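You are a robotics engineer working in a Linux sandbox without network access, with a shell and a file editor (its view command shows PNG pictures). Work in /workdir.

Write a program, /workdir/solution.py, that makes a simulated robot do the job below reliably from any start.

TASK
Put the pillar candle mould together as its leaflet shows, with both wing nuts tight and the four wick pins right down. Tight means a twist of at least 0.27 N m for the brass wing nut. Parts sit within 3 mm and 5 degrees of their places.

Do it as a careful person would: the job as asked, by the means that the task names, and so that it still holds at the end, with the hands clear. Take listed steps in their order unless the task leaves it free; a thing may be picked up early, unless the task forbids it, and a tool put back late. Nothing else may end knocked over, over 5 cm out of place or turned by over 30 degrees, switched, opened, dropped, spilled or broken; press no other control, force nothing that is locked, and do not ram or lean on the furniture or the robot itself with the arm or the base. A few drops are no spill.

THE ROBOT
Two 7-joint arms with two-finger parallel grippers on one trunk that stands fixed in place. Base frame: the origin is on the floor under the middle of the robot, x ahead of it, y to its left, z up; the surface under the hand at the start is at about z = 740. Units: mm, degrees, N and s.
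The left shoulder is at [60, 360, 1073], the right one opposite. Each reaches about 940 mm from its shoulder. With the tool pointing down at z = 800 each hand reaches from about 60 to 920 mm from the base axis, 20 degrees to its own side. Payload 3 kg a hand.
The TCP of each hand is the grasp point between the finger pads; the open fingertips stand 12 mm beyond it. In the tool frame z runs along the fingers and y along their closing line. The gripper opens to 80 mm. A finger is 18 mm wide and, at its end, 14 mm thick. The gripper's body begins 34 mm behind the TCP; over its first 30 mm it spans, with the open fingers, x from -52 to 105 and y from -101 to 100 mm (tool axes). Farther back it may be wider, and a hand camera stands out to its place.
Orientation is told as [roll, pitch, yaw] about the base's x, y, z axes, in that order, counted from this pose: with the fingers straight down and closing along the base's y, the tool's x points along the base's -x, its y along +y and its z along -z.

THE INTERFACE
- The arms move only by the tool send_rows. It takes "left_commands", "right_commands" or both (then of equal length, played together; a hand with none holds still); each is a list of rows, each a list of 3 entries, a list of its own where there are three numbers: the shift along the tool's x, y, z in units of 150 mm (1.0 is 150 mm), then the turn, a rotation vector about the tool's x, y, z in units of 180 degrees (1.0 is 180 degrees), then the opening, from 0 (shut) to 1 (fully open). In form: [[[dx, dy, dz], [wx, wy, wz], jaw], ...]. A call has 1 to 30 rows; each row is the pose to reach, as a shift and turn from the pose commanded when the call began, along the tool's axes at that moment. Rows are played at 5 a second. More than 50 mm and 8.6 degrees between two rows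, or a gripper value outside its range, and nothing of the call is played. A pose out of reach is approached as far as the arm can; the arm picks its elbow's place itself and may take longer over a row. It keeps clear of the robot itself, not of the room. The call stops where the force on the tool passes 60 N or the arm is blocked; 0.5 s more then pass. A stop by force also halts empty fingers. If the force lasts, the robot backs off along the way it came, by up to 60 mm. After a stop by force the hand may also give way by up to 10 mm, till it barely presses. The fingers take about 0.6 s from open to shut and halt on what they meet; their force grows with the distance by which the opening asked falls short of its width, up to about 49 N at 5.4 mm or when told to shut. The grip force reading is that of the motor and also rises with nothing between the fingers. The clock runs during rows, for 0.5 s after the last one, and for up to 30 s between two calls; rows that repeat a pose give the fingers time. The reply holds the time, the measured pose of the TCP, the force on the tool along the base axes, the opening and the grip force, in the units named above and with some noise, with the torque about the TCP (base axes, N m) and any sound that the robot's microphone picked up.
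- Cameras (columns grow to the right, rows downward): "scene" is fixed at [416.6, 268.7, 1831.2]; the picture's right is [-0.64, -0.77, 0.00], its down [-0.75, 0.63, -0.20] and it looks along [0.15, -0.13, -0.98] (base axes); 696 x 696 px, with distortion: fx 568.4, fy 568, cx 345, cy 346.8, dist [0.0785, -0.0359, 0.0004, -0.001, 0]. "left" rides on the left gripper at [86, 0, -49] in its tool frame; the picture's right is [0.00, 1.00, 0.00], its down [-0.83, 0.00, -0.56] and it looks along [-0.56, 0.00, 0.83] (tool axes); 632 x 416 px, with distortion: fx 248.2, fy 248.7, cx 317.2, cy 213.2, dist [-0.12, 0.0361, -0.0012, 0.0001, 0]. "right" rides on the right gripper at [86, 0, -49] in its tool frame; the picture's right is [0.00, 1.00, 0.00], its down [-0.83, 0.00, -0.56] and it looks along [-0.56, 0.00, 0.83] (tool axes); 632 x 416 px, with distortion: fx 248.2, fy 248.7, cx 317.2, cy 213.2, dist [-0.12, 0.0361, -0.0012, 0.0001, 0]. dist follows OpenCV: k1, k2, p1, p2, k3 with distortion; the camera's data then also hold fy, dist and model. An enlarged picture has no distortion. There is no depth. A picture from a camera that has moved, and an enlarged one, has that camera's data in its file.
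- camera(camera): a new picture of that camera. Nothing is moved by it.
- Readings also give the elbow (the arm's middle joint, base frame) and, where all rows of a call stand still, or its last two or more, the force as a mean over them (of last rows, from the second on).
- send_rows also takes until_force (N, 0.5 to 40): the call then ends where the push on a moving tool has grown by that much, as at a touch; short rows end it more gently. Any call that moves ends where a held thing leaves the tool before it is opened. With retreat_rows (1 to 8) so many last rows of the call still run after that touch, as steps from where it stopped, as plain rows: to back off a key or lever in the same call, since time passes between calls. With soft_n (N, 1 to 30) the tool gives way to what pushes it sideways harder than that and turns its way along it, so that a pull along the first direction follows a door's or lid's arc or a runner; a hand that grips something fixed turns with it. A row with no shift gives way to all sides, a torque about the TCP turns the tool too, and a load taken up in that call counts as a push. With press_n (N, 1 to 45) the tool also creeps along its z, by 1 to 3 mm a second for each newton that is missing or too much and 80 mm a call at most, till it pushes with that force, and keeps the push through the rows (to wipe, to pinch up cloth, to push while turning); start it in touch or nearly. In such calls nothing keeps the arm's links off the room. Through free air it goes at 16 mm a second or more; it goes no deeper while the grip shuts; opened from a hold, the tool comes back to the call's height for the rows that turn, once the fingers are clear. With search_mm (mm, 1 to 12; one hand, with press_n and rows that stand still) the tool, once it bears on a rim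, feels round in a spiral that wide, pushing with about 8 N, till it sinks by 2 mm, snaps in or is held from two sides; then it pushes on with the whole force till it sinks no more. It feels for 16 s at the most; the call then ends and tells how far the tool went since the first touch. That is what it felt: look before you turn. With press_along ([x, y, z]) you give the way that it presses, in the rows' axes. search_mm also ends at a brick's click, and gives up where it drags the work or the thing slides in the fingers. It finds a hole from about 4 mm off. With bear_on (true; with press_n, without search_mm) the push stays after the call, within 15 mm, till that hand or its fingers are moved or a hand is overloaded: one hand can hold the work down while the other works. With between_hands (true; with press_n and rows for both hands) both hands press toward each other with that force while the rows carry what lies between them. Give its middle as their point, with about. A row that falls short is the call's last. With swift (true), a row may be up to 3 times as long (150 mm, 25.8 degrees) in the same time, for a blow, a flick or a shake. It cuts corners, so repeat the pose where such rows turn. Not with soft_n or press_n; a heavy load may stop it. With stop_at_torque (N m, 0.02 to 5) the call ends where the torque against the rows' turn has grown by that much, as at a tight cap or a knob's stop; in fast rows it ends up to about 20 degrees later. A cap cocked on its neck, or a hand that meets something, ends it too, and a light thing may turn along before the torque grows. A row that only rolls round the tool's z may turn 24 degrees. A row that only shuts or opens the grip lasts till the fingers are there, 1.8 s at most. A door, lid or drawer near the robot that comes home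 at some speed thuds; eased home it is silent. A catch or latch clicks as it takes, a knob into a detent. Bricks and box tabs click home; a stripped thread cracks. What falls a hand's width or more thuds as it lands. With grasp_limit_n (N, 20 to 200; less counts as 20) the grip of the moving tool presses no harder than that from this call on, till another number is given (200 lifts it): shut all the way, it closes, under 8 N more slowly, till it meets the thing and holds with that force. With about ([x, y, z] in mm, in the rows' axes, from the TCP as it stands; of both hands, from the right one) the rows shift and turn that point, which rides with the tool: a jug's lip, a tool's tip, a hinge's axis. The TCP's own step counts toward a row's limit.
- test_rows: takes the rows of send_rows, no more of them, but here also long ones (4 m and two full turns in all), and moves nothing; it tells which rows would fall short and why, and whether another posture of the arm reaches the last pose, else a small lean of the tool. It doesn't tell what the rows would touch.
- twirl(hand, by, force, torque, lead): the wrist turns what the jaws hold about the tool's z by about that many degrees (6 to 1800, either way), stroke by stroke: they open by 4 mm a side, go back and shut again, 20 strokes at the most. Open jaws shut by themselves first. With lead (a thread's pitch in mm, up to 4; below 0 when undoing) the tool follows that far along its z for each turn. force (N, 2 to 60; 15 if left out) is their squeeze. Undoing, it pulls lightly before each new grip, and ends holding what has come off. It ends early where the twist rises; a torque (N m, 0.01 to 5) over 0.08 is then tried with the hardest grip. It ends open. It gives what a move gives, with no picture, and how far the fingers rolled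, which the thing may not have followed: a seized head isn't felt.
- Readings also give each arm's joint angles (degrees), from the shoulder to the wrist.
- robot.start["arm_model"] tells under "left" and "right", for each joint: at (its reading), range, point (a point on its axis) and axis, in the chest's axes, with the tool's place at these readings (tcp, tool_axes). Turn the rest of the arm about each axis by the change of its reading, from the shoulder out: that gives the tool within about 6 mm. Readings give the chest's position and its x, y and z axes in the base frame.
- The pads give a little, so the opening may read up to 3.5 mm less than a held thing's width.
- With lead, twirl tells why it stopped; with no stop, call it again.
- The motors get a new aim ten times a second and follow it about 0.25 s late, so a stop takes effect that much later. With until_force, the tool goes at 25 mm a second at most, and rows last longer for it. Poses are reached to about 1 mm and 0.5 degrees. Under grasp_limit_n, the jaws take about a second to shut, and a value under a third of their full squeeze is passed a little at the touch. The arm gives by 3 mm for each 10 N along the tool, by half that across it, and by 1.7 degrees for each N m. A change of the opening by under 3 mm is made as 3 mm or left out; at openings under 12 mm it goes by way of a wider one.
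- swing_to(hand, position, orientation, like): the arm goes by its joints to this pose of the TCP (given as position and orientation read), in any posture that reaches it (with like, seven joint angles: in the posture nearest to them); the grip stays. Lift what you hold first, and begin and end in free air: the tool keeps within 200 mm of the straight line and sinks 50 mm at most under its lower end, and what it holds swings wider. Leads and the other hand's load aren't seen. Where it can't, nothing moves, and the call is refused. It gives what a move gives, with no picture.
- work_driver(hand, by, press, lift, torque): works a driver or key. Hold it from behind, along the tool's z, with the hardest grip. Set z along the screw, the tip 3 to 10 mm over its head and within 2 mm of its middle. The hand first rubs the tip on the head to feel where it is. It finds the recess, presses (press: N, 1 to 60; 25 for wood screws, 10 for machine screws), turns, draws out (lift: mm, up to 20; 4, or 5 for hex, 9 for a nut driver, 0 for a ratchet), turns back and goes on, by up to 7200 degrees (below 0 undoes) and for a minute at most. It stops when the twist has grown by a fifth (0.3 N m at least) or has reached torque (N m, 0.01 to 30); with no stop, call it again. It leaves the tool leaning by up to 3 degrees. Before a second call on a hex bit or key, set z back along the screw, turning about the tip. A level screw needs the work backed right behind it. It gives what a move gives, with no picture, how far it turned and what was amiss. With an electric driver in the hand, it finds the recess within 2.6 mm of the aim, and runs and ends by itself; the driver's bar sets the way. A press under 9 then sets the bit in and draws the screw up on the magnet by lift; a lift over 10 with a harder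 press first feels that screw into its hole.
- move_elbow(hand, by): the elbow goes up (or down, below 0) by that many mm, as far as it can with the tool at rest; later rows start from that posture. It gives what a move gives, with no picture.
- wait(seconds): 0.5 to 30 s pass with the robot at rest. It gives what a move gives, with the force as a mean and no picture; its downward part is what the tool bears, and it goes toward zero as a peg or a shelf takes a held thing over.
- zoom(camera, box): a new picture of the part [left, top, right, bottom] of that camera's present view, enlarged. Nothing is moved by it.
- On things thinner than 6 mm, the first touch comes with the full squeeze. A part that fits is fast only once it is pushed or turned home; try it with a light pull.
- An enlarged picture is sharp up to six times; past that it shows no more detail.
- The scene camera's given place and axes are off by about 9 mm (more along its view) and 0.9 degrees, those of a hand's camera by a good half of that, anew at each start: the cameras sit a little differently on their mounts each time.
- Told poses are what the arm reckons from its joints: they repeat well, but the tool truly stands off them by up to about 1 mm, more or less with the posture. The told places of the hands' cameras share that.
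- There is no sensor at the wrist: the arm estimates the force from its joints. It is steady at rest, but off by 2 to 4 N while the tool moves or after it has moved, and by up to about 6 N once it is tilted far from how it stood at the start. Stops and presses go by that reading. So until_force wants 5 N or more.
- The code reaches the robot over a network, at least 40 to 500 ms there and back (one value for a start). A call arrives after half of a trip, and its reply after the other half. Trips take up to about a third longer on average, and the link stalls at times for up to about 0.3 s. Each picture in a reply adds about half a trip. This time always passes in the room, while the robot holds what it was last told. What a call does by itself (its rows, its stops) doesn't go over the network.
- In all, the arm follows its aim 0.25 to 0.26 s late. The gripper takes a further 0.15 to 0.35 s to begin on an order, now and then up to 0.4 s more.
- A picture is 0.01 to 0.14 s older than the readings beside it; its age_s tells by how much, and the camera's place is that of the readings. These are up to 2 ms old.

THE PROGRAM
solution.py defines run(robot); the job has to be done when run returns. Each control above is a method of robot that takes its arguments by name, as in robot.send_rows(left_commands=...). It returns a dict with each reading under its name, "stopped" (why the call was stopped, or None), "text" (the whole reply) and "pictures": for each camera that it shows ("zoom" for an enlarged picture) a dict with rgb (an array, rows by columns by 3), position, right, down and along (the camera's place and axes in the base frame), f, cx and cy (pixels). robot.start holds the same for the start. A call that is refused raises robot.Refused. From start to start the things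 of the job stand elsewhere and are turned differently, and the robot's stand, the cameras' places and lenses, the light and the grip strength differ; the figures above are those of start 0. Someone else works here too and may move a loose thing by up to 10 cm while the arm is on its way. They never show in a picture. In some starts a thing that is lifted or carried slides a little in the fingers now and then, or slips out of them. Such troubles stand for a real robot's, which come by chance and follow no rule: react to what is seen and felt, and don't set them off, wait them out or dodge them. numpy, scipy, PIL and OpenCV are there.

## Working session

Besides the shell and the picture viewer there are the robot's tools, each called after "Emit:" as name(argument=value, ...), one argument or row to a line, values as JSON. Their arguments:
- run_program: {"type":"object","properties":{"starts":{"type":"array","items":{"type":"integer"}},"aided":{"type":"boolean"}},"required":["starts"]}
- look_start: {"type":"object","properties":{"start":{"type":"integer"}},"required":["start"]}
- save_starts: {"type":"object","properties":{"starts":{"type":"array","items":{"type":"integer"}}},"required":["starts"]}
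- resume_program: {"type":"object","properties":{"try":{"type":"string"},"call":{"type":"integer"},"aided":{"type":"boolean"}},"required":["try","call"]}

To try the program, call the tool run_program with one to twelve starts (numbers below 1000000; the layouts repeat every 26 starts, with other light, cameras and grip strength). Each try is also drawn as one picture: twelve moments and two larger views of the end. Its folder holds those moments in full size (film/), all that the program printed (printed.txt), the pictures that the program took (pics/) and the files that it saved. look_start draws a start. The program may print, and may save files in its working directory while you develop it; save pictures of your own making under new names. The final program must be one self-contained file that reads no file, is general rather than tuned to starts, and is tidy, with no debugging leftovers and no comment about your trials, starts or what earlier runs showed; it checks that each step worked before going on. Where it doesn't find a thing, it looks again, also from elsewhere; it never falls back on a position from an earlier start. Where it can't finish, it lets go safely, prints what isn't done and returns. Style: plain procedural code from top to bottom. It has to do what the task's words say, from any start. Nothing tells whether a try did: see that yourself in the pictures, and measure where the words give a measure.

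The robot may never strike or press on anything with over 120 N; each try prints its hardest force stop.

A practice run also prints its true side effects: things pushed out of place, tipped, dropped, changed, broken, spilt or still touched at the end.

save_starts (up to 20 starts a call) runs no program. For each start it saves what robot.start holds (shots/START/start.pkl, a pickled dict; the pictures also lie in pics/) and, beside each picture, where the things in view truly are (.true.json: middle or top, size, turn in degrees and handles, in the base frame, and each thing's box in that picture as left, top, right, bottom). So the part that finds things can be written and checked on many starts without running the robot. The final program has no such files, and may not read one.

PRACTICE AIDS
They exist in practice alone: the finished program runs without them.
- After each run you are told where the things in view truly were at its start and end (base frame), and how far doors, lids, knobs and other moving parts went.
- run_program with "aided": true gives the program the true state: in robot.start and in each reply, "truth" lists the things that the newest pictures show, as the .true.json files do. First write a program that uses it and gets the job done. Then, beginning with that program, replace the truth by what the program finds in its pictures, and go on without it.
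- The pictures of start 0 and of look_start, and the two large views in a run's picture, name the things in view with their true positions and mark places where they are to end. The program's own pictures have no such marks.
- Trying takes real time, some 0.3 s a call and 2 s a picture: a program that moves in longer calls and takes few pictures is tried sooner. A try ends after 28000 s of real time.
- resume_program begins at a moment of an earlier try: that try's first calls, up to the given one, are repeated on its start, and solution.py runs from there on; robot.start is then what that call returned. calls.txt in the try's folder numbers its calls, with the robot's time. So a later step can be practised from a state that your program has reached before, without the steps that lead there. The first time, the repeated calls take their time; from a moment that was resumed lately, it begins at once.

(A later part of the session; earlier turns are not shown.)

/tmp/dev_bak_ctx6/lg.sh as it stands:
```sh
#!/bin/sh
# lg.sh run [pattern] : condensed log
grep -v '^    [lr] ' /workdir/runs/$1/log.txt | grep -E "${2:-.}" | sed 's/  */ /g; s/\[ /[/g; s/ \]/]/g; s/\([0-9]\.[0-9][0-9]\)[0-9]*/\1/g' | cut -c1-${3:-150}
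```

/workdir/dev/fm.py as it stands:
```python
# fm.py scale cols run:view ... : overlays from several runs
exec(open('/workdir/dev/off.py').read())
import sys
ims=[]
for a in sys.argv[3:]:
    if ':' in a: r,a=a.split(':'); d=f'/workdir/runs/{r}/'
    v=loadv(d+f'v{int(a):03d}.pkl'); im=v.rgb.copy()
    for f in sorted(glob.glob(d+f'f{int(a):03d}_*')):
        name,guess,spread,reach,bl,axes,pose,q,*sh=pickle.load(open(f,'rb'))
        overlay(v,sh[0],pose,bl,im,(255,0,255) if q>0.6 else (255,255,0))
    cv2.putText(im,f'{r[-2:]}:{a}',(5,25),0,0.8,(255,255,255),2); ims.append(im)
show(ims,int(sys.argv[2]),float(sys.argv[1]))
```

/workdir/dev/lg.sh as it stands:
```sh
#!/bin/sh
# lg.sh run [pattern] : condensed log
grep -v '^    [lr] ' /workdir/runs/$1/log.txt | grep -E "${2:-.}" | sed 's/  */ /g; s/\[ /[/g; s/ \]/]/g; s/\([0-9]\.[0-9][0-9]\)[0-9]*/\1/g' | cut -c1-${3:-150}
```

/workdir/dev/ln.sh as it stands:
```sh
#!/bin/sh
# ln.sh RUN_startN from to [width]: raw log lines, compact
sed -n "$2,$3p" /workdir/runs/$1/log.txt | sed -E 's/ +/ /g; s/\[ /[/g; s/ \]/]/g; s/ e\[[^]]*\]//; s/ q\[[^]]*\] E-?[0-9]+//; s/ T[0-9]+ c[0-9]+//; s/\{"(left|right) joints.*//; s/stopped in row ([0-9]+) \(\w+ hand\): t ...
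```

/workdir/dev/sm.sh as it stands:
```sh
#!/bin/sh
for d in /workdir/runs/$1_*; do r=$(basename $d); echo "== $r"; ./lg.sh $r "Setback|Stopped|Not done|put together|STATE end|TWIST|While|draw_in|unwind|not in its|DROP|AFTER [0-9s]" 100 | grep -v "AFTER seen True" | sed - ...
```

Emit:
run_program(
  starts=[64,90,53,54,55,57,58,61,62,65,82,85],
)

```text
start 64: the program ran to its end; ended at 1615 s after 995 calls; force stops 0; side effects: none; picture: runs/055_start64/film.png
truly, at the start (base frame, mm): mould stand middle [644.0, 312.0, 801.0], turned -79.0 degrees; red tip plug middle [639.0, 528.0, 756.0], turned -21.0 degrees; mould tube middle [580.0, 603.0, 780.0], turned -174.0 degrees; blue pin guide middle [511.0, 286.0, 752.0], turned -76.0 degrees; wick pin middle [566.0, -34.0, 809.0], turned -89.0 degrees; red tip plug middle [451.0, 551.0, 756.0], turned -95.0 degrees; mould tube middle [444.0, 406.0, 780.0], turned -123.0 degrees; blue pin guide middle [576.0, 104.0, 752.0], turned -125.0 degrees; wick pin middle [608.0, -33.0, 809.0], turned -89.0 degrees; red tip plug middle [880.0, 636.0, 756.0], turned -85.0 degrees; mould tube middle [738.0, 591.0, 780.0], turned 76.0 degrees; blue pin guide middle [487.0, 191.0, 752.0], turned -92.0 degrees; wick pin middle [652.0, -31.0, 809.0], turned -89.0 degrees; red tip plug middle [544.0, 509.0, 756.0], turned 159.0 degrees; mould tube middle [805.0, 591.0, 780.0], turned -81.0 degrees; blue pin guide middle [757.0, 96.0, 752.0], turned 37.0 degrees
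truly, at the end (base frame, mm): mould stand middle [626.0, 296.0, 801.0], turned -78.0 degrees; red tip plug middle [621.0, 322.0, 768.0], turned -30.0 degrees; mould tube middle [610.0, 376.0, 805.0], turned 132.0 degrees; blue pin guide middle [643.0, 216.0, 850.0], turned -114.0 degrees; wick pin middle [621.0, 322.0, 816.0], turned -88.0 degrees; red tip plug middle [610.0, 375.0, 768.0], turned -50.0 degrees; mould tube middle [632.0, 270.0, 805.0], turned -122.0 degrees; blue pin guide middle [632.0, 268.0, 850.0], turned -124.0 degrees; wick pin middle [643.0, 216.0, 816.0], turned -104.0 degrees; red tip plug middle [644.0, 216.0, 768.0], turned 4.0 degrees; mould tube middle [621.0, 322.0, 805.0], turned 144.0 degrees; blue pin guide middle [609.0, 374.0, 850.0], turned -34.0 degrees; wick pin middle [632.0, 269.0, 816.0], turned -92.0 degrees; red tip plug middle [633.0, 270.0, 768.0], turned 163.0 degrees; mould tube middle [643.0, 216.0, 805.0], turned -49.0 degrees; blue pin guide middle [621.0, 322.0, 850.0], turned 36.0 degrees

start 90: the program ran to its end; ended at 1874 s after 1128 calls; force stops 0; side effects: none; picture: runs/055_start90/film.png
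truly, at the start (base frame, mm): mould stand middle [644.0, 312.0, 801.0], turned -79.0 degrees; red tip plug middle [639.0, 528.0, 756.0], turned -21.0 degrees; mould tube middle [580.0, 603.0, 780.0], turned -174.0 degrees; blue pin guide middle [511.0, 286.0, 752.0], turned -76.0 degrees; wick pin middle [566.0, -34.0, 809.0], turned -89.0 degrees; red tip plug middle [451.0, 551.0, 756.0], turned -95.0 degrees; mould tube middle [444.0, 406.0, 780.0], turned -123.0 degrees; blue pin guide middle [576.0, 104.0, 752.0], turned -125.0 degrees; wick pin middle [608.0, -33.0, 809.0], turned -89.0 degrees; red tip plug middle [880.0, 636.0, 756.0], turned -85.0 degrees; mould tube middle [738.0, 591.0, 780.0], turned 76.0 degrees; blue pin guide middle [487.0, 191.0, 752.0], turned -92.0 degrees; wick pin middle [652.0, -31.0, 809.0], turned -89.0 degrees; red tip plug middle [544.0, 509.0, 756.0], turned 159.0 degrees; mould tube middle [805.0, 591.0, 780.0], turned -81.0 degrees; blue pin guide middle [757.0, 96.0, 752.0], turned 37.0 degrees
truly, at the end (base frame, mm): mould stand middle [628.0, 296.0, 801.0], turned -77.0 degrees; red tip plug middle [634.0, 270.0, 768.0], turned -12.0 degrees; mould tube middle [635.0, 269.0, 805.0], turned -169.0 degrees; blue pin guide middle [647.0, 217.0, 850.0], turned -126.0 degrees; wick pin middle [623.0, 323.0, 816.0], turned -93.0 degrees; red tip plug middle [610.0, 375.0, 768.0], turned -13.0 degrees; mould tube middle [611.0, 375.0, 805.0], turned -33.0 degrees; blue pin guide middle [635.0, 269.0, 850.0], turned -124.0 degrees; wick pin middle [647.0, 217.0, 816.0], turned -121.0 degrees; red tip plug middle [647.0, 216.0, 768.0], turned -83.0 degrees; mould tube middle [622.0, 322.0, 805.0], turned 72.0 degrees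; blue pin guide middle [611.0, 374.0, 850.0], turned -156.0 degrees; wick pin middle [635.0, 269.0, 816.0], turned -89.0 degrees; red tip plug middle [622.0, 322.0, 768.0], turned 166.0 degrees; mould tube middle [647.0, 217.0, 805.0], turned -131.0 degrees; blue pin guide middle [623.0, 322.0, 850.0], turned 37.0 degrees

start 53: the program ran to its end; ended at 612 s after 340 calls; force stops 0; side effects: none; picture: runs/055_start53/film.png
truly, at the start (base frame, mm): mould stand middle [649.0, 65.0, 795.0], turned -94.0 degrees; red tip plug middle [519.0, 1.0, 749.0], turned -25.0 degrees; mould tube middle [551.0, 441.0, 773.0], turned 123.0 degrees; blue pin guide middle [519.0, -144.0, 746.0], turned 104.0 degrees; wick pin middle [595.0, -163.0, 802.0], turned -87.0 degrees; red tip plug middle [613.0, 299.0, 749.0], turned 154.0 degrees; mould tube middle [369.0, 282.0, 773.0], turned 12.0 degrees; blue pin guide middle [460.0, 221.0, 746.0], turned 20.0 degrees; wick pin middle [637.0, -161.0, 802.0], turned -87.0 degrees; red tip plug middle [452.0, 344.0, 749.0], turned -96.0 degrees; mould tube middle [737.0, 335.0, 773.0], turned 136.0 degrees; blue pin guide middle [856.0, -197.0, 746.0], turned 101.0 degrees; wick pin middle [681.0, -156.0, 802.0], turned -87.0 degrees; red tip plug middle [915.0, 386.0, 749.0], turned -30.0 degrees; mould tube middle [691.0, 415.0, 773.0], turned 8.0 degrees; blue pin guide middle [759.0, -238.0, 746.0], turned 29.0 degrees
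truly, at the end (base frame, mm): mould stand middle [649.0, 65.0, 795.0], turned -94.0 degrees; red tip plug middle [656.0, 146.0, 761.0], turned -134.0 degrees; mould tube middle [551.0, 441.0, 773.0], turned 123.0 degrees; blue pin guide middle [519.0, -144.0, 746.0], turned 104.0 degrees; wick pin middle [595.0, -163.0, 802.0], turned -87.0 degrees; red tip plug middle [647.0, 38.0, 761.0], turned 152.0 degrees; mould tube middle [369.0, 282.0, 773.0], turned 12.0 degrees; blue pin guide middle [460.0, 221.0, 746.0], turned 20.0 degrees; wick pin middle [637.0, -161.0, 802.0], turned -87.0 degrees; red tip plug middle [652.0, 92.0, 761.0], turned -104.0 degrees; mould tube middle [541.0, 301.0, 773.0], turned 81.0 degrees; blue pin guide middle [856.0, -197.0, 746.0], turned 101.0 degrees; wick pin middle [681.0, -156.0, 802.0], turned -87.0 degrees; red tip plug middle [979.0, 387.0, 749.0], turned -25.0 degrees; mould tube middle [691.0, 415.0, 773.0], turned 8.0 degrees; blue pin guide middle [759.0, -238.0, 746.0], turned 29.0 degrees

start 54: the program ran to its end; ended at 1767 s after 950 calls; force stops 0; side effects: none; picture: runs/055_start54/film.png
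truly, at the start (base frame, mm): mould stand middle [640.0, 180.0, 787.0], turned -88.0 degrees; red tip plug middle [374.0, 462.0, 741.0], turned 76.0 degrees; mould tube middle [609.0, 386.0, 765.0], turned -72.0 degrees; blue pin guide middle [630.0, -53.0, 737.0], turned 120.0 degrees; wick pin middle [745.0, -163.0, 794.0], turned -60.0 degrees; red tip plug middle [443.0, 203.0, 741.0], turned -95.0 degrees; mould tube middle [519.0, 392.0, 765.0], turned -166.0 degrees; blue pin guide middle [486.0, -124.0, 737.0], turned 105.0 degrees; wick pin middle [782.0, -141.0, 794.0], turned -60.0 degrees; red tip plug middle [366.0, 233.0, 741.0], turned 142.0 degrees; mould tube middle [697.0, 381.0, 765.0], turned 75.0 degrees; blue pin guide middle [565.0, 63.0, 737.0], turned 72.0 degrees; wick pin middle [819.0, -118.0, 794.0], turned -60.0 degrees; red tip plug middle [741.0, 489.0, 741.0], turned -40.0 degrees; mould tube middle [815.0, 448.0, 765.0], turned 0.0 degrees; blue pin guide middle [768.0, -10.0, 737.0], turned -173.0 degrees
truly, at the end (base frame, mm): mould stand middle [639.0, 180.0, 787.0], turned -88.0 degrees; red tip plug middle [643.0, 100.0, 753.0], turned 83.0 degrees; mould tube middle [640.0, 153.0, 790.0], turned -74.0 degrees; blue pin guide middle [639.0, 206.0, 835.0], turned 137.0 degrees; wick pin middle [638.0, 262.0, 801.0], turned -30.0 degrees; red tip plug middle [639.0, 207.0, 753.0], turned -70.0 degrees; mould tube middle [640.0, 207.0, 790.0], turned 165.0 degrees; blue pin guide middle [638.0, 261.0, 835.0], turned 158.0 degrees; wick pin middle [639.0, 206.0, 801.0], turned -16.0 degrees; red tip plug middle [637.0, 261.0, 753.0], turned -2.0 degrees; mould tube middle [642.0, 99.0, 790.0], turned 73.0 degrees; blue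 pin guide middle [640.0, 152.0, 835.0], turned 25.0 degrees; wick pin middle [641.0, 153.0, 801.0], turned -21.0 degrees; red tip plug middle [640.0, 153.0, 753.0], turned -79.0 degrees; mould tube middle [637.0, 261.0, 790.0], turned -34.0 degrees; blue pin guide middle [643.0, 99.0, 835.0], turned 118.0 degrees

start 55: the program ran to its end; ended at 3647 s after 1829 calls; force stops 0; side effects: none; picture: runs/055_start55/film.png
truly, at the start (base frame, mm): mould stand middle [685.0, 178.0, 787.0], turned -97.0 degrees; red tip plug middle [763.0, 380.0, 741.0], turned 102.0 degrees; mould tube middle [485.0, 147.0, 765.0], turned -155.0 degrees; blue pin guide middle [754.0, -84.0, 738.0], turned -154.0 degrees; wick pin middle [562.0, -181.0, 794.0], turned -94.0 degrees; red tip plug middle [468.0, 290.0, 741.0], turned 174.0 degrees; mould tube middle [660.0, 439.0, 765.0], turned -86.0 degrees; blue pin guide middle [482.0, 70.0, 738.0], turned -29.0 degrees; wick pin middle [604.0, -184.0, 794.0], turned -93.0 degrees; red tip plug middle [552.0, 358.0, 741.0], turned 141.0 degrees; mould tube middle [802.0, 445.0, 765.0], turned 3.0 degrees; blue pin guide middle [587.0, 110.0, 738.0], turned 22.0 degrees; wick pin middle [648.0, -185.0, 794.0], turned -94.0 degrees; red tip plug middle [784.0, 290.0, 741.0], turned -94.0 degrees; mould tube middle [923.0, 385.0, 765.0], turned 46.0 degrees; blue pin guide middle [493.0, 1.0, 738.0], turned 56.0 degrees
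truly, at the end (base frame, mm): mould stand middle [680.0, 178.0, 787.0], turned -97.0 degrees; red tip plug middle [676.0, 151.0, 753.0], turned 98.0 degrees; mould tube middle [677.0, 150.0, 790.0], turned -155.0 degrees; blue pin guide middle [672.0, 97.0, 835.0], turned 118.0 degrees; wick pin middle [691.0, 258.0, 801.0], turned -93.0 degrees; red tip plug middle [684.0, 205.0, 753.0], turned 77.0 degrees; mould tube middle [689.0, 259.0, 790.0], turned -77.0 degrees; blue pin guide middle [685.0, 204.0, 835.0], turned -27.0 degrees; wick pin middle [685.0, 204.0, 801.0], turned -91.0 degrees; red tip plug middle [690.0, 259.0, 753.0], turned 58.0 degrees; mould tube middle [683.0, 205.0, 790.0], turned 4.0 degrees; blue pin guide middle [678.0, 151.0, 835.0], turned -36.0 degrees; wick pin middle [678.0, 151.0, 801.0], turned -93.0 degrees; red tip plug middle [671.0, 97.0, 753.0], turned 19.0 degrees; mould tube middle [671.0, 97.0, 790.0], turned -49.0 degrees; blue pin guide middle [691.0, 257.0, 836.0], turned -4.0 degrees

start 57: the program ran to its end; ended at 1458 s after 856 calls; force stops 0; side effects: none; picture: runs/055_start57/film.png
truly, at the start (base frame, mm): mould stand middle [609.0, 252.0, 804.0], turned -88.0 degrees; red tip plug middle [395.0, 388.0, 758.0], turned -100.0 degrees; mould tube middle [492.0, 329.0, 782.0], turned 159.0 degrees; blue pin guide middle [332.0, 117.0, 755.0], turned 29.0 degrees; wick pin middle [546.0, -49.0, 811.0], turned -88.0 degrees; red tip plug middle [486.0, 428.0, 758.0], turned -113.0 degrees; mould tube middle [410.0, 582.0, 782.0], turned -115.0 degrees; blue pin guide middle [827.0, 6.0, 755.0], turned -100.0 degrees; wick pin middle [588.0, -48.0, 811.0], turned -88.0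 degrees; red tip plug middle [725.0, 510.0, 758.0], turned -2.0 degrees; mould tube middle [816.0, 558.0, 782.0], turned 137.0 degrees; blue pin guide middle [601.0, 65.0, 755.0], turned 11.0 degrees; wick pin middle [632.0, -45.0, 811.0], turned -88.0 degrees; red tip plug middle [621.0, 563.0, 758.0], turned -85.0 degrees; mould tube middle [694.0, 605.0, 782.0], turned 45.0 degrees; blue pin guide middle [507.0, 122.0, 755.0], turned 79.0 degrees
truly, at the end (base frame, mm): mould stand middle [609.0, 252.0, 804.0], turned -88.0 degrees; red tip plug middle [609.0, 225.0, 770.0], turned -106.0 degrees; mould tube middle [606.0, 334.0, 807.0], turned 121.0 degrees; blue pin guide middle [608.0, 333.0, 853.0], turned 105.0 degrees; wick pin middle [611.0, 225.0, 819.0], turned -77.0 degrees; red tip plug middle [606.0, 334.0, 770.0], turned -105.0 degrees; mould tube middle [609.0, 226.0, 807.0], turned -117.0 degrees; blue pin guide middle [613.0, 170.0, 853.0], turned -173.0 degrees; wick pin middle [613.0, 170.0, 818.0], turned -124.0 degrees; red tip plug middle [612.0, 170.0, 770.0], turned 105.0 degrees; mould tube middle [612.0, 170.0, 807.0], turned 119.0 degrees; blue pin guide middle [611.0, 225.0, 853.0], turned 8.0 degrees; wick pin middle [610.0, 279.0, 819.0], turned -91.0 degrees; red tip plug middle [608.0, 280.0, 770.0], turned -130.0 degrees; mould tube middle [608.0, 280.0, 807.0], turned 20.0 degrees; blue pin guide middle [610.0, 279.0, 853.0], turned 43.0 degrees

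start 58: the program ran to its end; ended at 1371 s after 819 calls; force stops 0; side effects: none; picture: runs/055_start58/film.png
truly, at the start (base frame, mm): mould stand middle [615.0, 132.0, 788.0], turned -90.0 degrees; red tip plug middle [401.0, 61.0, 743.0], turned -107.0 degrees; mould tube middle [530.0, 408.0, 767.0], turned -115.0 degrees; blue pin guide middle [596.0, -133.0, 739.0], turned 17.0 degrees; wick pin middle [638.0, -249.0, 795.0], turned -76.0 degrees; red tip plug middle [873.0, 443.0, 743.0], turned -149.0 degrees; mould tube middle [684.0, 399.0, 767.0], turned -13.0 degrees; blue pin guide middle [524.0, -40.0, 739.0], turned 115.0 degrees; wick pin middle [678.0, -239.0, 795.0], turned -76.0 degrees; red tip plug middle [373.0, 266.0, 743.0], turned -47.0 degrees; mould tube middle [781.0, 246.0, 767.0], turned -35.0 degrees; blue pin guide middle [689.0, -81.0, 739.0], turned 78.0 degrees; wick pin middle [721.0, -226.0, 795.0], turned -76.0 degrees; red tip plug middle [783.0, 420.0, 743.0], turned -122.0 degrees; mould tube middle [478.0, 310.0, 767.0], turned -161.0 degrees; blue pin guide middle [897.0, -219.0, 739.0], turned -131.0 degrees
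truly, at the end (base frame, mm): mould stand middle [614.0, 132.0, 788.0], turned -90.0 degrees; red tip plug middle [614.0, 213.0, 755.0], turned 178.0 degrees; mould tube middle [615.0, 159.0, 792.0], turned -117.0 degrees; blue pin guide middle [614.0, 104.0, 837.0], turned 14.0 degrees; wick pin middle [614.0, 212.0, 803.0], turned -129.0 degrees; red tip plug middle [614.0, 51.0, 754.0], turned 27.0 degrees; mould tube middle [615.0, 105.0, 792.0], turned -11.0 degrees; blue pin guide middle [614.0, 159.0, 837.0], turned 113.0 degrees; wick pin middle [614.0, 159.0, 803.0], turned -68.0 degrees; red tip plug middle [615.0, 105.0, 755.0], turned -95.0 degrees; mould tube middle [614.0, 51.0, 791.0], turned -81.0 degrees; blue pin guide middle [614.0, 212.0, 837.0], turned 138.0 degrees; wick pin middle [614.0, 104.0, 803.0], turned -81.0 degrees; red tip plug middle [614.0, 159.0, 755.0], turned -147.0 degrees; mould tube middle [614.0, 213.0, 792.0], turned -81.0 degrees; blue pin guide middle [614.0, 50.0, 837.0], turned -67.0 degrees

start 61: the program ran to its end; ended at 2824 s after 1370 calls; force stops 0; side effects: none; picture: runs/055_start61/film.png
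truly, at the start (base frame, mm): mould stand middle [657.0, 150.0, 792.0], turned -98.0 degrees; red tip plug middle [454.0, 288.0, 746.0], turned -75.0 degrees; mould tube middle [487.0, 119.0, 770.0], turned 139.0 degrees; blue pin guide middle [556.0, -108.0, 742.0], turned -138.0 degrees; wick pin middle [698.0, -142.0, 799.0], turned -93.0 degrees; red tip plug middle [583.0, 453.0, 746.0], turned 42.0 degrees; mould tube middle [584.0, 377.0, 770.0], turned -70.0 degrees; blue pin guide middle [557.0, -14.0, 742.0], turned -95.0 degrees; wick pin middle [740.0, -144.0, 799.0], turned -93.0 degrees; red tip plug middle [433.0, 365.0, 746.0], turned -82.0 degrees; mould tube middle [671.0, 447.0, 770.0], turned -155.0 degrees; blue pin guide middle [783.0, -258.0, 742.0], turned 114.0 degrees; wick pin middle [784.0, -145.0, 799.0], turned -93.0 degrees; red tip plug middle [669.0, 363.0, 746.0], turned -169.0 degrees; mould tube middle [786.0, 336.0, 770.0], turned -82.0 degrees; blue pin guide middle [440.0, -188.0, 742.0], turned 96.0 degrees
truly, at the end (base frame, mm): mould stand middle [657.0, 151.0, 792.0], turned -98.0 degrees; red tip plug middle [662.0, 178.0, 758.0], turned -82.0 degrees; mould tube middle [653.0, 124.0, 795.0], turned 138.0 degrees; blue pin guide middle [670.0, 231.0, 840.0], turned -69.0 degrees; wick pin middle [670.0, 230.0, 806.0], turned -172.0 degrees; red tip plug middle [646.0, 70.0, 758.0], turned 147.0 degrees; mould tube middle [669.0, 230.0, 795.0], turned -118.0 degrees; blue pin guide middle [655.0, 124.0, 840.0], turned -30.0 degrees; wick pin middle [662.0, 177.0, 806.0], turned -90.0 degrees; red tip plug middle [669.0, 231.0, 758.0], turned 175.0 degrees; mould tube middle [662.0, 179.0, 795.0], turned -158.0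 degrees; blue pin guide middle [646.0, 71.0, 840.0], turned 176.0 degrees; wick pin middle [654.0, 124.0, 806.0], turned -94.0 degrees; red tip plug middle [654.0, 124.0, 758.0], turned 173.0 degrees; mould tube middle [646.0, 70.0, 795.0], turned -86.0 degrees; blue pin guide middle [663.0, 177.0, 840.0], turned 94.0 degrees

start 62: the program ran to its end; ended at 1486 s after 871 calls; force stops 0; side effects: none; picture: runs/055_start62/film.png
truly, at the start (base frame, mm): mould stand middle [667.0, 142.0, 803.0], turned -90.0 degrees; red tip plug middle [549.0, 311.0, 758.0], turned -131.0 degrees; mould tube middle [705.0, 445.0, 782.0], turned 160.0 degrees; blue pin guide middle [735.0, -87.0, 754.0], turned 2.0 degrees; wick pin middle [536.0, -147.0, 811.0], turned -79.0 degrees; red tip plug middle [578.0, 412.0, 758.0], turned 27.0 degrees; mould tube middle [435.0, 301.0, 782.0], turned -25.0 degrees; blue pin guide middle [603.0, -244.0, 754.0], turned 172.0 degrees; wick pin middle [577.0, -138.0, 811.0], turned -79.0 degrees; red tip plug middle [497.0, 125.0, 758.0], turned 90.0 degrees; mould tube middle [771.0, 304.0, 782.0], turned 102.0 degrees; blue pin guide middle [852.0, -180.0, 754.0], turned -167.0 degrees; wick pin middle [620.0, -128.0, 811.0], turned -79.0 degrees; red tip plug middle [934.0, 414.0, 758.0], turned 86.0 degrees; mould tube middle [784.0, 395.0, 782.0], turned 54.0 degrees; blue pin guide middle [807.0, -82.0, 754.0], turned 6.0 degrees
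truly, at the end (base frame, mm): mould stand middle [666.0, 143.0, 803.0], turned -90.0 degrees; red tip plug middle [666.0, 116.0, 770.0], turned -116.0 degrees; mould tube middle [667.0, 224.0, 807.0], turned 131.0 degrees; blue pin guide middle [668.0, 224.0, 852.0], turned -60.0 degrees; wick pin middle [666.0, 62.0, 818.0], turned -56.0 degrees; red tip plug middle [667.0, 224.0, 770.0], turned -67.0 degrees; mould tube middle [668.0, 170.0, 807.0], turned -25.0 degrees; blue pin guide middle [667.0, 61.0, 852.0], turned -118.0 degrees; wick pin middle [666.0, 115.0, 818.0], turned -74.0 degrees; red tip plug middle [667.0, 170.0, 770.0], turned 86.0 degrees; mould tube middle [666.0, 62.0, 807.0], turned 101.0 degrees; blue pin guide middle [667.0, 169.0, 852.0], turned 136.0 degrees; wick pin middle [668.0, 223.0, 818.0], turned -46.0 degrees; red tip plug middle [665.0, 62.0, 770.0], turned -33.0 degrees; mould tube middle [667.0, 116.0, 807.0], turned 54.0 degrees; blue pin guide middle [667.0, 115.0, 852.0], turned -71.0 degrees

start 65: the program ran to its end; ended at 1356 s after 866 calls; force stops 0; side effects: none; picture: runs/055_start65/film.png
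truly, at the start (base frame, mm): mould stand middle [621.0, 102.0, 804.0], turned -85.0 degrees; red tip plug middle [436.0, 380.0, 758.0], turned -63.0 degrees; mould tube middle [526.0, 347.0, 782.0], turned -3.0 degrees; blue pin guide middle [808.0, -174.0, 754.0], turned 16.0 degrees; wick pin middle [622.0, -108.0, 811.0], turned -87.0 degrees; red tip plug middle [476.0, 144.0, 758.0], turned -72.0 degrees; mould tube middle [411.0, 279.0, 782.0], turned -54.0 degrees; blue pin guide middle [527.0, -71.0, 754.0], turned -137.0 degrees; wick pin middle [664.0, -106.0, 811.0], turned -87.0 degrees; red tip plug middle [770.0, 338.0, 758.0], turned -84.0 degrees; mould tube middle [661.0, 389.0, 782.0], turned -95.0 degrees; blue pin guide middle [612.0, -256.0, 754.0], turned 84.0 degrees; wick pin middle [708.0, -102.0, 811.0], turned -87.0 degrees; red tip plug middle [666.0, 308.0, 758.0], turned -165.0 degrees; mould tube middle [859.0, 319.0, 782.0], turned -13.0 degrees; blue pin guide middle [430.0, -137.0, 754.0], turned 180.0 degrees
truly, at the end (base frame, mm): mould stand middle [616.0, 105.0, 804.0], turned -86.0 degrees; red tip plug middle [614.0, 133.0, 770.0], turned -52.0 degrees; mould tube middle [614.0, 133.0, 807.0], turned -5.0 degrees; blue pin guide middle [622.0, 24.0, 852.0], turned -36.0 degrees; wick pin middle [612.0, 187.0, 818.0], turned -126.0 degrees; red tip plug middle [611.0, 187.0, 770.0], turned -35.0 degrees; mould tube middle [618.0, 79.0, 807.0], turned -54.0 degrees; blue pin guide middle [616.0, 133.0, 852.0], turned -180.0 degrees; wick pin middle [615.0, 133.0, 818.0], turned -87.0 degrees; red tip plug middle [618.0, 79.0, 770.0], turned -88.0 degrees; mould tube middle [611.0, 187.0, 807.0], turned -116.0 degrees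; blue pin guide middle [620.0, 78.0, 852.0], turned 87.0 degrees; wick pin middle [619.0, 78.0, 818.0], turned -87.0 degrees; red tip plug middle [621.0, 25.0, 770.0], turned 38.0 degrees; mould tube middle [621.0, 25.0, 807.0], turned -39.0 degrees; blue pin guide middle [612.0, 187.0, 853.0], turned 111.0 degrees

start 82: the program ran to its end; ended at 1698 s after 939 calls; force stops 0; side effects: none; picture: runs/055_start82/film.png
truly, at the start (base frame, mm): mould stand middle [679.0, 65.0, 801.0], turned -101.0 degrees; red tip plug middle [697.0, 380.0, 756.0], turned 81.0 degrees; mould tube middle [494.0, 201.0, 780.0], turned 99.0 degrees; blue pin guide middle [564.0, 4.0, 752.0], turned -167.0 degrees; wick pin middle [611.0, -234.0, 809.0], turned -106.0 degrees; red tip plug middle [524.0, 443.0, 756.0], turned -127.0 degrees; mould tube middle [774.0, 329.0, 780.0], turned 51.0 degrees; blue pin guide middle [454.0, -125.0, 752.0], turned -80.0 degrees; wick pin middle [651.0, -245.0, 809.0], turned -106.0 degrees; red tip plug middle [589.0, 270.0, 756.0], turned 11.0 degrees; mould tube middle [451.0, 298.0, 780.0], turned 27.0 degrees; blue pin guide middle [848.0, -195.0, 752.0], turned -124.0 degrees; wick pin middle [694.0, -256.0, 809.0], turned -106.0 degrees; red tip plug middle [845.0, 273.0, 756.0], turned -93.0 degrees; mould tube middle [859.0, 357.0, 780.0], turned 148.0 degrees; blue pin guide middle [774.0, -166.0, 752.0], turned 38.0 degrees
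truly, at the end (base frame, mm): mould stand middle [680.0, 65.0, 801.0], turned -102.0 degrees; red tip plug middle [675.0, 39.0, 768.0], turned 82.0 degrees; mould tube middle [696.0, 145.0, 805.0], turned 63.0 degrees; blue pin guide middle [696.0, 144.0, 850.0], turned -100.0 degrees; wick pin middle [696.0, 144.0, 816.0], turned -84.0 degrees; red tip plug middle [696.0, 144.0, 768.0], turned -154.0 degrees; mould tube middle [675.0, 39.0, 805.0], turned 53.0 degrees; blue pin guide middle [685.0, 91.0, 850.0], turned -73.0 degrees; wick pin middle [685.0, 91.0, 816.0], turned -113.0 degrees; red tip plug middle [684.0, 91.0, 768.0], turned 21.0 degrees; mould tube middle [684.0, 92.0, 805.0], turned 33.0 degrees; blue pin guide middle [664.0, -15.0, 850.0], turned -68.0 degrees; wick pin middle [676.0, 38.0, 816.0], turned -105.0 degrees; red tip plug middle [663.0, -15.0, 768.0], turned -172.0 degrees; mould tube middle [664.0, -15.0, 805.0], turned -2.0 degrees; blue pin guide middle [676.0, 38.0, 850.0], turned 98.0 degrees

start 85: the program ran to its end; ended at 1555 s after 856 calls; force stops 0; side effects: none; picture: runs/055_start85/film.png
truly, at the start (base frame, mm): mould stand middle [649.0, 129.0, 802.0], turned -93.0 degrees; red tip plug middle [767.0, 327.0, 756.0], turned -128.0 degrees; mould tube middle [915.0, 372.0, 780.0], turned -44.0 degrees; blue pin guide middle [544.0, -55.0, 752.0], turned 178.0 degrees; wick pin middle [665.0, -153.0, 809.0], turned -127.0 degrees; red tip plug middle [519.0, 121.0, 756.0], turned -80.0 degrees; mould tube middle [659.0, 455.0, 780.0], turned 138.0 degrees; blue pin guide middle [592.0, -165.0, 752.0], turned -16.0 degrees; wick pin middle [699.0, -178.0, 809.0], turned -127.0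 degrees; red tip plug middle [575.0, 304.0, 756.0], turned 176.0 degrees; mould tube middle [482.0, 404.0, 780.0], turned -89.0 degrees; blue pin guide middle [422.0, -38.0, 752.0], turned -160.0 degrees; wick pin middle [735.0, -203.0, 809.0], turned -127.0 degrees; red tip plug middle [553.0, 475.0, 756.0], turned 2.0 degrees; mould tube middle [821.0, 411.0, 780.0], turned 108.0 degrees; blue pin guide middle [497.0, -136.0, 752.0], turned -143.0 degrees
truly, at the end (base frame, mm): mould stand middle [648.0, 128.0, 802.0], turned -93.0 degrees; red tip plug middle [653.0, 210.0, 768.0], turned 143.0 degrees; mould tube middle [644.0, 48.0, 805.0], turned -79.0 degrees; blue pin guide middle [651.0, 155.0, 850.0], turned -175.0 degrees; wick pin middle [654.0, 209.0, 816.0], turned -88.0 degrees; red tip plug middle [647.0, 102.0, 768.0], turned -82.0 degrees; mould tube middle [646.0, 102.0, 805.0], turned 138.0 degrees; blue pin guide middle [645.0, 48.0, 850.0], turned -5.0 degrees; wick pin middle [651.0, 155.0, 816.0], turned -130.0 degrees; red tip plug middle [650.0, 155.0, 768.0], turned -173.0 degrees; mould tube middle [653.0, 209.0, 805.0], turned -18.0 degrees; blue pin guide middle [647.0, 101.0, 850.0], turned -144.0 degrees; wick pin middle [647.0, 102.0, 816.0], turned -123.0 degrees; red tip plug middle [644.0, 47.0, 768.0], turned -151.0 degrees; mould tube middle [650.0, 155.0, 805.0], turned 107.0 degrees; blue pin guide middle [654.0, 208.0, 850.0], turned -86.0 degrees
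```

```bash
cd /workdir/dev; ./sm.sh 055; grep -h TRUEUP /workdir/runs/055_*/log.txt | sed 's/  */ /g' | tr '\n' ';'
```

```text
== 055_start53
!grip on the plug failed;7 !there is no room to grip the plug;Not done: plug, tube, tube, tube, tube, plate, nut, nut, guide, guide, guide, guide, pin, pin, pin, ;end t612.2; T567 c
== 055_start54
T0.96@-10;T0.71@-65;T0.95@165;T0.74@-69;!grip on the guide failed;!guide does not go into its place;The mould is put together.;end t1766.8; T3137 c
== 055_start55
!plug is not seen in its place;A plug is not in its place.;draw nut 570 40;!nut is not seen on its rod;T0.77@61;T1.19@-63;T0.72@59;T0.84@-68;!guide does not go into its place;!pin does not go right down;A pin is not in its place.;5 !a pin is nowhere to be seen;Stopped: dev cutoff;end t3646.9; T4793 c
== 055_start57
unwind left;T0.8@136;T0.91@-148;T0.72@135;T0.8@31;unwind left;!guide is not where it was;The mould is put together.;end t1457.5; T2573 c
== 055_start58
T0.71@100;T0.6@-97;T0.96@98;T0.96@-96;The mould is put together.;end t1370.7; T2644 c
== 055_start61
T1.24@8;T1.23@-142;T1.17@8;T1.02@36;!pin is not seen in its place;A pin is not in its place.;!grip on the pin failed;!a pin is nowhere to be seen;2 !pin is not where it was;!grip on the pin failed;2 !pin is not where it was;Not done: pin;end t2824.0; T4027 c
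== 055_start62
draw plug 930 412;draw plug 934 414;T0.65@67;T0.72@15;T1.02@63;T1.15@18;unwind left;The mould is put together.;end t1485.7; T3313 c
== 055_start64
!nut did not stay where it was put;2 !grip on the nut failed;draw nut 515 -91;T0.8@141;T1.55@-99;T0.79@142;T1.28@-96;The mould is put together.;end t1614.8; T2641 c
== 055_start65
!plug is not seen in its place;!nut is not seen on its rod;T0.85@19;T0.89@-75;T0.69@17;T0.63@-79;The mould is put together.;end t1355.7; T3095 c
== 055_start82
!grip on the nut failed;unwind left;!plate is not made out in the fingers;draw nut 641 -133;T0.77@19;T0.71@-76;T0.44@18;T0.8@-76;The mould is put together.;end t1697.7; T2754 c
== 055_start85
T1.04@70;T0.97@-74;T0.89@66;T1.13@-74;!pin is not made out in the fingers;The mould is put together.;end t1554.7; T3210 c
== 055_start90
!tube is not where it was;draw tube 900 576;!fell short;unwind left;draw tube 900 576;draw tube 899 575;draw tube 840 617;!plate is not made out in the fingers;T0.93@98;T0.80@-133;T0.83@96;T0.95@45;The mould is put together.;end t1874.0; T3403 c
TRUEUP [ 0.45 -1.89 -0.99];TRUEUP [-0.14 -0.33 0.5 ];TRUEUP [ 0.52 -0.37 0.19];TRUEUP [ 0.91 -1.25 -0.96];TRUEUP [ 0.1 0.25 -0.35];TRUEUP [ 0.41 -0.32 0.23];TRUEUP [ 0.21 -1.29 -0.73];TRUEUP [-1.59 0.29 -3.59];TRUEUP [ 0.58 -1.08 0.51];TRUEUP [-0.55 -0.54 -0.02];TRUEUP [0.24 0.02 0.18];TRUEUP [ 0.09 -0.24 0.11];TRUEUP [2.29 0.62 1.37];
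```

```bash
cd /workdir/dev; n=$(grep -n "Setback" /workdir/runs/055_start53/log.txt | head -1 | cut -d: -f1); ./ln.sh 055_start53 $((n-9)) $((n+5)) 140; ./lg.sh 055_start53 "EXAMINE plug|pick|search" 90 | tail -8; echo; n=$(grep -n "Setback" /workdir/runs/055_start61/log.txt | head -1 | cut -d: -f1); ./ln.sh 055_start61 $((n-32)) $((n)) 130
```

```text
 l 11r p[860.1 383.6 849.7] a[-33.3 0.1 0.] F[-0.7 -0.5 1.4] Tz0.12 o60.0 g0.1 t196.9 
 l 5r p[860.4 383.3 849.6] a[-33.2 -29.9 -0.2] F[0.3 -0.7 0.5] Tz-0.02 o60.0 g0.0 t198.7 
 l 3r p[914.9 384.1 849.9] a[-33.7 -30.3 -0.1] F[0.6 0.8 3.] Tz-0.01 o60.0 g0.1 t199.9 
 l 2r p[915. 384.9 827.5] a[-33.1 -29.9 -0.1] F[0.7 0.2 1.7] Tz-0.02 o60.0 g0.0 t201.0 
 fit plug v34 q0.99 n117 d[0.05 1.59 0.11] r[0.02 0.01 1.18]
 l 2r p[915.4 386. 827.4] a[-33.1 -29.9 -0.1] F[1. -0.2 1.4] Tz0.02 o60.0 g0.0 t202.3 
 l 10r p[914.9 386.7 757.6] a[-33.6 -29.9 -0.1] F[-0.6 1.7 2.7] Tz0.02 o60.0 g0.1 t205.9 {'uf': 10} 
 l 3r p[915. 386.7 757.7] a[-33.6 -29.9 -0.1] F[-0.7 1.6 2.7] Tz0.04 o0.0 g40.5 t207.8 {'grasp_limit_n': 200} 
 l 3r p[915. 386.7 757.7] a[-33.6 -29.9 -0.1] F[-0.5 1.5 2.8] Tz0.03 o59.0 g0.1 t209.6 
Setback: the grip on the plug failed
clear_hand left
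 l 3r p[915. 386.8 757.7] a[-33.6 -29.9 -0.1] F[-0.3 1.8 2.4] Tz0.01 o67.2 g0.0 t212.3 
 l 9r p[914.9 386.9 908.7] a[-33.6 -29.9 -0.2] F[0.2 1.5 2.1] Tz-0.14 o67.2 g0.0 t214.7 
clear_hand right
 r 3r p[378.9 -519.6 1100.2] a[-0.1 0.2 0.] F[-0.7 -0.4 0.6] Tz-0.05 o79.9 g0.1 t217.1 
search nut@[537.11 193.37 738.8]
pick plug@[518.35 0.96 738.8] namespace(hand='left', position=array([5
pick plug@[452.93 342.29 738.8] namespace(hand='left', position=array([4
pick plug@[612.67 297.55 738.8] namespace(hand='left', position=array([6
pick plug@[915. 384.71 738.8] namespace(hand='left', position=array([9
search plug@[915.05 386.31 738.91]
EXAMINE plug 0.95 [979.09 386.15 754.62] 2.55
pick tube@[736.73 333.99 738.8] namespace(hand='left', position=array([7

 r 2r p[648. 76.3 966.6] a[69.3 -13.3 0.4] F[0.4 0.2 -0.9] Tz-0.03 o12.8 g49.3 t1230.4 
 r 19r p[648. 77. 879.9] a[69.4 -13.3 0.4] F[-0.2 -1.2 2.] Tz0.1 o12.8 g50.3 t1234.9 {'uf': 8} 
REST pin -5.18 [-0.2 -1.2 2.]
 r 3r p[648. 77. 879.9] a[69.4 -13.3 0.4] F[-0.2 -1.2 2.1] Tz0.1 o23.8 g0.0 t1236.4 
 r 4r p[648.4 76.3 939.7] a[69.3 -13.3 0.4] F[0.2 -0.5 -1.9] Tz0.26 o23.8 g0.0 t1237.9 
press_down pin@[645.28 70.47 765.41]
 r 4r p[646.9 69.2 935.9] a[81.3 0. 0.] F[1.2 1. -0.8] Tz0.02 o0.0 g38.5 t1239.4 
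 r 2r p[646.9 69.5 921.4] a[81.3 0. 0.] F[-1.1 -0.7 -0.9] Tz0.15 o0.0 g38.3 t1240.5 
 r 3r p[646.8 69.4 921.4] a[81.3 0. 0.] F[-1.2 -0.6 -0.9] Tz0.14 o0.0 g38.5 t1241.8 
 r 2r p[647. 69.4 910.4] a[81.3 0. 0.] F[1.1 -0.2 1.5] Tz0.06 o0.0 g38.8 t1242.9 
 r 19r p[647.6 69.7 877.] a[81.3 0. 0.] F[-0.7 -0.7 0.9] Tz0.19 o0.0 g38.3 t1247.2 {'uf': 10} !18 changed by as much as 
PRESS 0.39 [-0.7 -0.7 0.9] None
 r 2r p[645.9 69.3 879.6] a[81.3 0. 0.] F[0.4 -1.9 -0.8] Tz0.12 o0.0 g38.5 t1248.3 
 r 2r p[645.6 69.4 921.7] a[81.3 0. 0.] F[-1.1 -0.4 -1.3] Tz0.15 o34.9 g0.2 t1249.9 
 r 2r p[646.7 68.8 879.5] a[81.3 -0. 0.1] F[0.1 -0.2 0.7] Tz0.09 o34.9 g0.1 t1251.0 
JOGGLE
 r 3r p[646.6 68.9 879.4] a[81.3 0. 0.] F[0. 0.1 0.7] Tz0.09 o23.9 g0.0 t1252.7 
 r 6r p[646.4 69.3 865.3] a[81.3 0. 0.] F[0.4 0.4 1.2] Tz-0.02 o23.9 g0.0 t1254.5 {'uf': 10} 
 r 3r p[646.4 68.4 865.3] a[81.3 0.1 0.] F[-0.4 -2.2 1.] Tz-0.11 o0.0 g38.9 t1256.4 
 r 4r p[646.3 69.6 872.3] a[81.3 0. 0.] F[-0.5 -3.1 0.5] Tz-0.03 o0.0 g38.7 t1257.9 
 r 3r p[646.3 69.6 872.2] a[81.3 0. 0.] F[-0.4 -1.5 0.4] Tz-0.03 o23.9 g0.2 t1259.6 
 r 3r p[646.8 69.4 921.8] a[81.3 0. 0.] F[-0.4 -0.1 -0.1] Tz-0.01 o23.9 g0.1 t1260.9 
press_down pin@[645.28 70.47 765.41]
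 r 2r p[646.8 69.4 921.7] a[81.3 -0. 0.1] F[-0.4 -0.3 -0.1] Tz0.0 o0.0 g39.1 t1262.0 
 r 2r p[646.8 69.4 921.7] a[81.3 -0. 0.1] F[-0.4 -0.3 -0.1] Tz0.0 o0.0 g38.6 t1263.1 
 r 3r p[646.8 69.4 921.7] a[81.3 -0. 0.1] F[-0.4 -0.3 -0.1] Tz-0.01 o0.0 g37.4 t1264.4 
 r 2r p[647. 69.2 910.2] a[81.3 0. 0.] F[1.1 -1.3 -0.4] Tz0.0 o0.0 g38.7 t1265.5 
 r 19r p[647.1 70.6 877.1] a[81.3 0. 0.] F[1.5 -2.5 1.6] Tz0.04 o0.0 g38.5 t1269.8 {'uf': 10} !18 changed by as much as 
PRESS 0.5 [1.5 -2.5 1.6] None
 r 2r p[646.3 69.2 879.4] a[81.3 0. 0.] F[0.6 0. -1.4] Tz-0.03 o0.0 g38.2 t1270.8 
 r 2r p[646.7 68.9 921.5] a[81.3 0. 0.1] F[3. -0.8 -0.8] Tz0.07 o34.9 g0.0 t1272.5 
 fit pin v124 q0.44 n19 d[0.6 0.91 0.13] r[-0.66 0.1 -0.05]
Setback: the pin is not seen in its place
```

```bash
cd /workdir/dev; for r in 54 57 58 62 64 65 82 85 90; do grep -A3 JOGGLE /workdir/runs/055_start$r/log.txt | tail -1 | grep -o "^ *[lr]\| o[0-9.]* g[0-9.]*" | tr -d '\n'; grep -A14 JOGGLE /workdir/runs/055_start$r/log.txt | grep -o "fit pin.*q[0-9.]* n[0-9]*" | tr -d '\n'; done; echo; ./lg.sh 055_start61 . 100 | sed -n '/JOGGLE/,$p' | grep -v "^examine\|^look_at\|^clear_hand\|^audit\|^STATE\|^===\|STRAY\|recogn\|fit stand" | head -30; python3 fm.py 0.6 2 055_start61:123 124 125 126
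```

```text
    r o12.7 g36.1    l o12.2 g47.4    l o12.4 g52.9    l o12.3 g57.7    l o12.5 g56.4    l o12.2 g39.7    r o12.5 g32.2    l o12.5 g41.0    l o12.5 g42.0
JOGGLE
press_down pin@[645.28 70.47 765.41]
PRESS 0.5 [1.5 -2.5 1.6] None
 fit pin v124 q0.44 n19 d[0.6 0.91 0.13] r[-0.66 0.1 -0.05]
Setback: the pin is not seen in its place
 fit pin v125 q0.41 n16 d[-1.29 -3.61 -10.3] r[1.45 -0.39 0.]
A pin is not in its place.
 fit pin v125 q0.78 n26 d[-0.22 -0.25 -0.37] r[-0.31 0.18 0.07]
 fit pin v125 q0.78 n26 d[-0.07 0.48 -0.37] r[-0.25 -0.01 0.01]
 fit pin v125 q0.83 n30 d[0. -0.22 -0.41] r[-0.12 -0.2 0.03]
 fit guide v125 q0.82 n91 d[-0.11 0.18 0.05] r[0.04 0. 0.06]
 fit nut v125 q0.94 n67 d[0.27 -0.4 0.7] r[-0.01 0.04 -8.93]
 fit nut v125 q0.82 n59 d[0.34 0.41 0.6] r[-0.07 -0.04 -6.66]
 fit pin v132 q0.42 n20 d[-3.23 0.86 -8.5] r[-0.18 -1.38 -0.01]
search pin@[646.84 69.34 748.6]
EXAMINE pin 0.5 [649.64 80.87 856.76] 12.68
EXAMINE pin 0.59 [649.97 81.55 856.43] 4.11
EXAMINE pin 0.68 [686.51 483.34 745.71] 93.77
 fit guide v145 q0.82 n145 d[-0.21 0.37 -0.11] r[-0.16 0.06 0.]
pick pin@[793.95 482.63 752.8] namespace(hand='left', position=array([6
 fit pin v146 q0.80 n80 d[-1.87 -7.4 0.02] r[0.02 1.13 -1.35]
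pick pin@[792.08 475.23 752.82] namespace(hand='left', position=array([6
 fit pin v147 q0.41 n42 d[0.56 -0.21 -0.01] r[-0.08 -1.44 0.05]
EXAMINE pin 0.62 [687.3 480.12 742.39] 90.20
pick pin@[579.68 483.54 742.78] namespace(hand='left', position=array([6
 fit pin v150 q0.68 n51 d[-22.94 5.29 -0.01] r[0.09 0.31 -0.44]
Setback: the grip on the pin failed
search pin@[556.74 488.83 742.77]
EXAMINE pin 0.56 [747.76 500.32 820.37] 108.46
EXAMINE pin 0.21 [697.44 482.67 757.4] 89.82
```

View /workdir/dev/m.png

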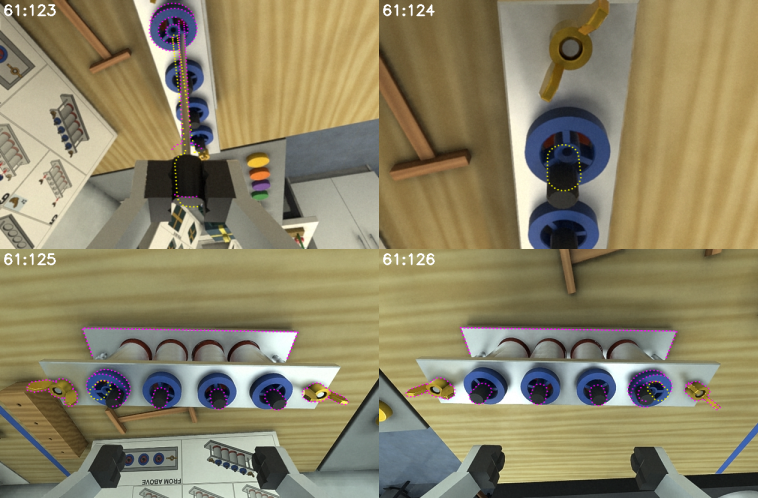

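```bash
cd /workdir/dev; n=$(grep -n "v123" /workdir/runs/055_start61/log.txt | head -1 | cut -d: -f1); ./ln.sh 055_start61 $((n-11)) $((n+4)) 130; echo; n=$(grep -n "Setback: the pin does" /workdir/runs/055_start55/log.txt | head -1 | cut -d: -f1); ./ln.sh 055_start55 $((n-36)) $((n)) 130 | grep -v "o0.0"; python3 fm.py 1.3 1 055_start61:123
```

```text
 l 14r p[379.3 519. 1101.7] a[0.1 0.1 -0.3] F[0.3 -0.5 0.5] Tz0.15 o50.0 g0.1 t1212.7 
 r 15r p[828. -142.4 934.1] a[0.7 -9.9 0.] F[-0.2 0.5 -1.5] Tz0.18 o25.7 g0.0 t1216.6 
 r 2r p[827.9 -142.6 922.9] a[0.7 -9.9 0.] F[0.9 0.7 0.2] Tz0.07 o25.7 g0.1 t1217.7 
 fit pin v122 q0.53 n48 d[3.01 -11.06 -0.02] r[-2.19 -0.52 -0.01]
 r 3r p[830.2 -150.4 878.8] a[0.7 -9.9 0.] F[0. 1.1 0.3] Tz0.1 o25.7 g0.1 t1219.3 
 r 5r p[830.6 -150. 854.] a[0.7 -9.9 0.] F[0.8 -0.5 0.] Tz0.22 o25.7 g0.1 t1221.2 {'uf': 10} 
 r 3r p[830.6 -150. 854.] a[0.7 -9.9 0.] F[0.7 -0.4 0.1] Tz0.21 o12.8 g50.1 t1222.9 {'grasp_limit_n': 200} 
insert pin@[831.71 -154.16 740.58] 81.0 69.20
 r 7r p[830.4 -149.7 995.6] a[0.7 -9.9 0.] F[0. -1.6 -0.5] Tz0.35 o12.8 g49.5 t1225.1 
 r 10r p[646. 69.2 994.5] a[69.3 -9.3 -2.] F[1.7 -0.2 0.6] Tz0.2 o12.8 g49.7 t1227.8 
 r 2r p[646.1 68.9 973.3] a[69.2 -9.3 -2.] F[1.4 -0.3 -0.4] Tz0.26 o12.8 g49.4 t1228.9 
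 fit pin v123 q0.37 n52 d[3.28 1.33 -1.83] r[0.77 -0.24 -0.29]
 fit pin v123 q0.70 n63 d[14.64 5.97 -1.67] r[-2.69 3.87 1.26]
 fit guide v123 q0.88 n73 d[-0.56 0.33 -0.] r[-0. -0. 0.]
ARM [-0.56 0.33 -0.] 0.88
 r 2r p[648. 76.3 966.6] a[69.3 -13.3 0.4] F[0.4 0.2 -0.9] Tz-0.03 o12.8 g49.3 t1230.4 

insert pin@[692.88 -187.57 736.48] 81.0 -56.11
 l 7r p[695.6 -189.9 980.9] a[-6.1 -19.9 -0.1] F[1.2 1.4 -1.2] Tz-0.14 o12.9 g42.8 t1411.6 
 l 3r p[657.7 -157.3 981.8] a[-6.1 -19.9 -0.1] F[1.8 0.5 -1.4] Tz0.01 o12.9 g42.8 t1412.7 
 l 4r p[656.9 -157.5 981.8] a[-5.8 -0. 0.1] F[1.3 1.9 -1.1] Tz-0.03 o12.9 g42.9 t1414.1 
 l 8r p[672.4 98.1 980.8] a[-55.9 -0. 0.1] F[0.2 2.6 0.4] Tz0.02 o12.9 g43.6 t1416.5 
 l 4r p[672.6 98. 981.3] a[-56.3 -21.6 1.2] F[1.8 1.8 -0.9] Tz-0.28 o12.9 g43.8 t1418.0 
 l 2r p[673. 98.4 969.2] a[-56.3 -21.5 1.2] F[1.7 1.2 -2.3] Tz-0.14 o12.9 g43.5 t1419.0 
 fit pin v170 q0.87 n81 d[-2.06 -0.96 1.23] r[0.02 1.63 -0.04]
 fit guide v170 q0.91 n68 d[-0.28 0.18 -0.] r[0. 0. -0.]
ARM [-0.28 0.18 -0.] 0.90
 l 2r p[670.5 105. 962.6] a[-56.1 -22.8 0.9] F[0.7 2. -1.5] Tz-0.03 o12.9 g42.6 t1420.3 
 l 19r p[670.6 101.7 877.4] a[-56.2 -23.3 1.] F[3.4 -2.5 1.9] Tz-0.11 o12.9 g43.2 t1424.7 {'uf': 8} 
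REST pin -3.72 [3.4 -2.5 1.9]
 l 3r p[670.6 101.7 877.1] a[-56.2 -23.4 1.] F[1.1 3.3 -0.8] Tz-0.1 o23.8 g0.1 t1426.7 
 l 4r p[670.5 103.7 936.6] a[-56.1 -22.9 1.1] F[1.1 2.1 -1.2] Tz-0.04 o23.8 g0.0 t1428.1 
press_down pin@[673.31 95.96 762.79]
PRESS 10.70 [0.5 2.4 0.3] None
PRESS 10.60 [0.3 0.9 3.] None
PRESS 10.60 [-0.5 1.1 3.9] None
 l 3r p[672.9 98.9 884.1] a[-88. -0.1 -0.7] F[-0.3 1. -0.6] Tz-0.07 o24.1 g0.0 t1447.4 
 l 6r p[673. 98.5 871.3] a[-88. -0.1 -0.7] F[0.9 1.3 0.7] Tz0.06 o24.1 g0.1 t1449.2 {'uf': 10} 
 l 3r p[673. 98.5 871.1] a[-88. -0.1 -0.7] F[1.1 1.2 0.6] Tz0.07 o12.2 g43.0 t1450.6 
 l 4r p[672.8 98.4 878.6] a[-88. -0.1 -0.8] F[0.2 0.4 -0.5] Tz-0.23 o12.2 g42.8 t1452.0 
 l 3r p[672.8 98.4 878.6] a[-88. -0.1 -0.8] F[0.2 0.4 -0.3] Tz-0.22 o24.5 g0.1 t1453.5 
 l 2r p[672.5 98.9 917.3] a[-88. -0.1 -0.8] F[1.7 2. -0.5] Tz0.0 o35.3 g0.1 t1455.0 
Setback: the pin does not go right down
```

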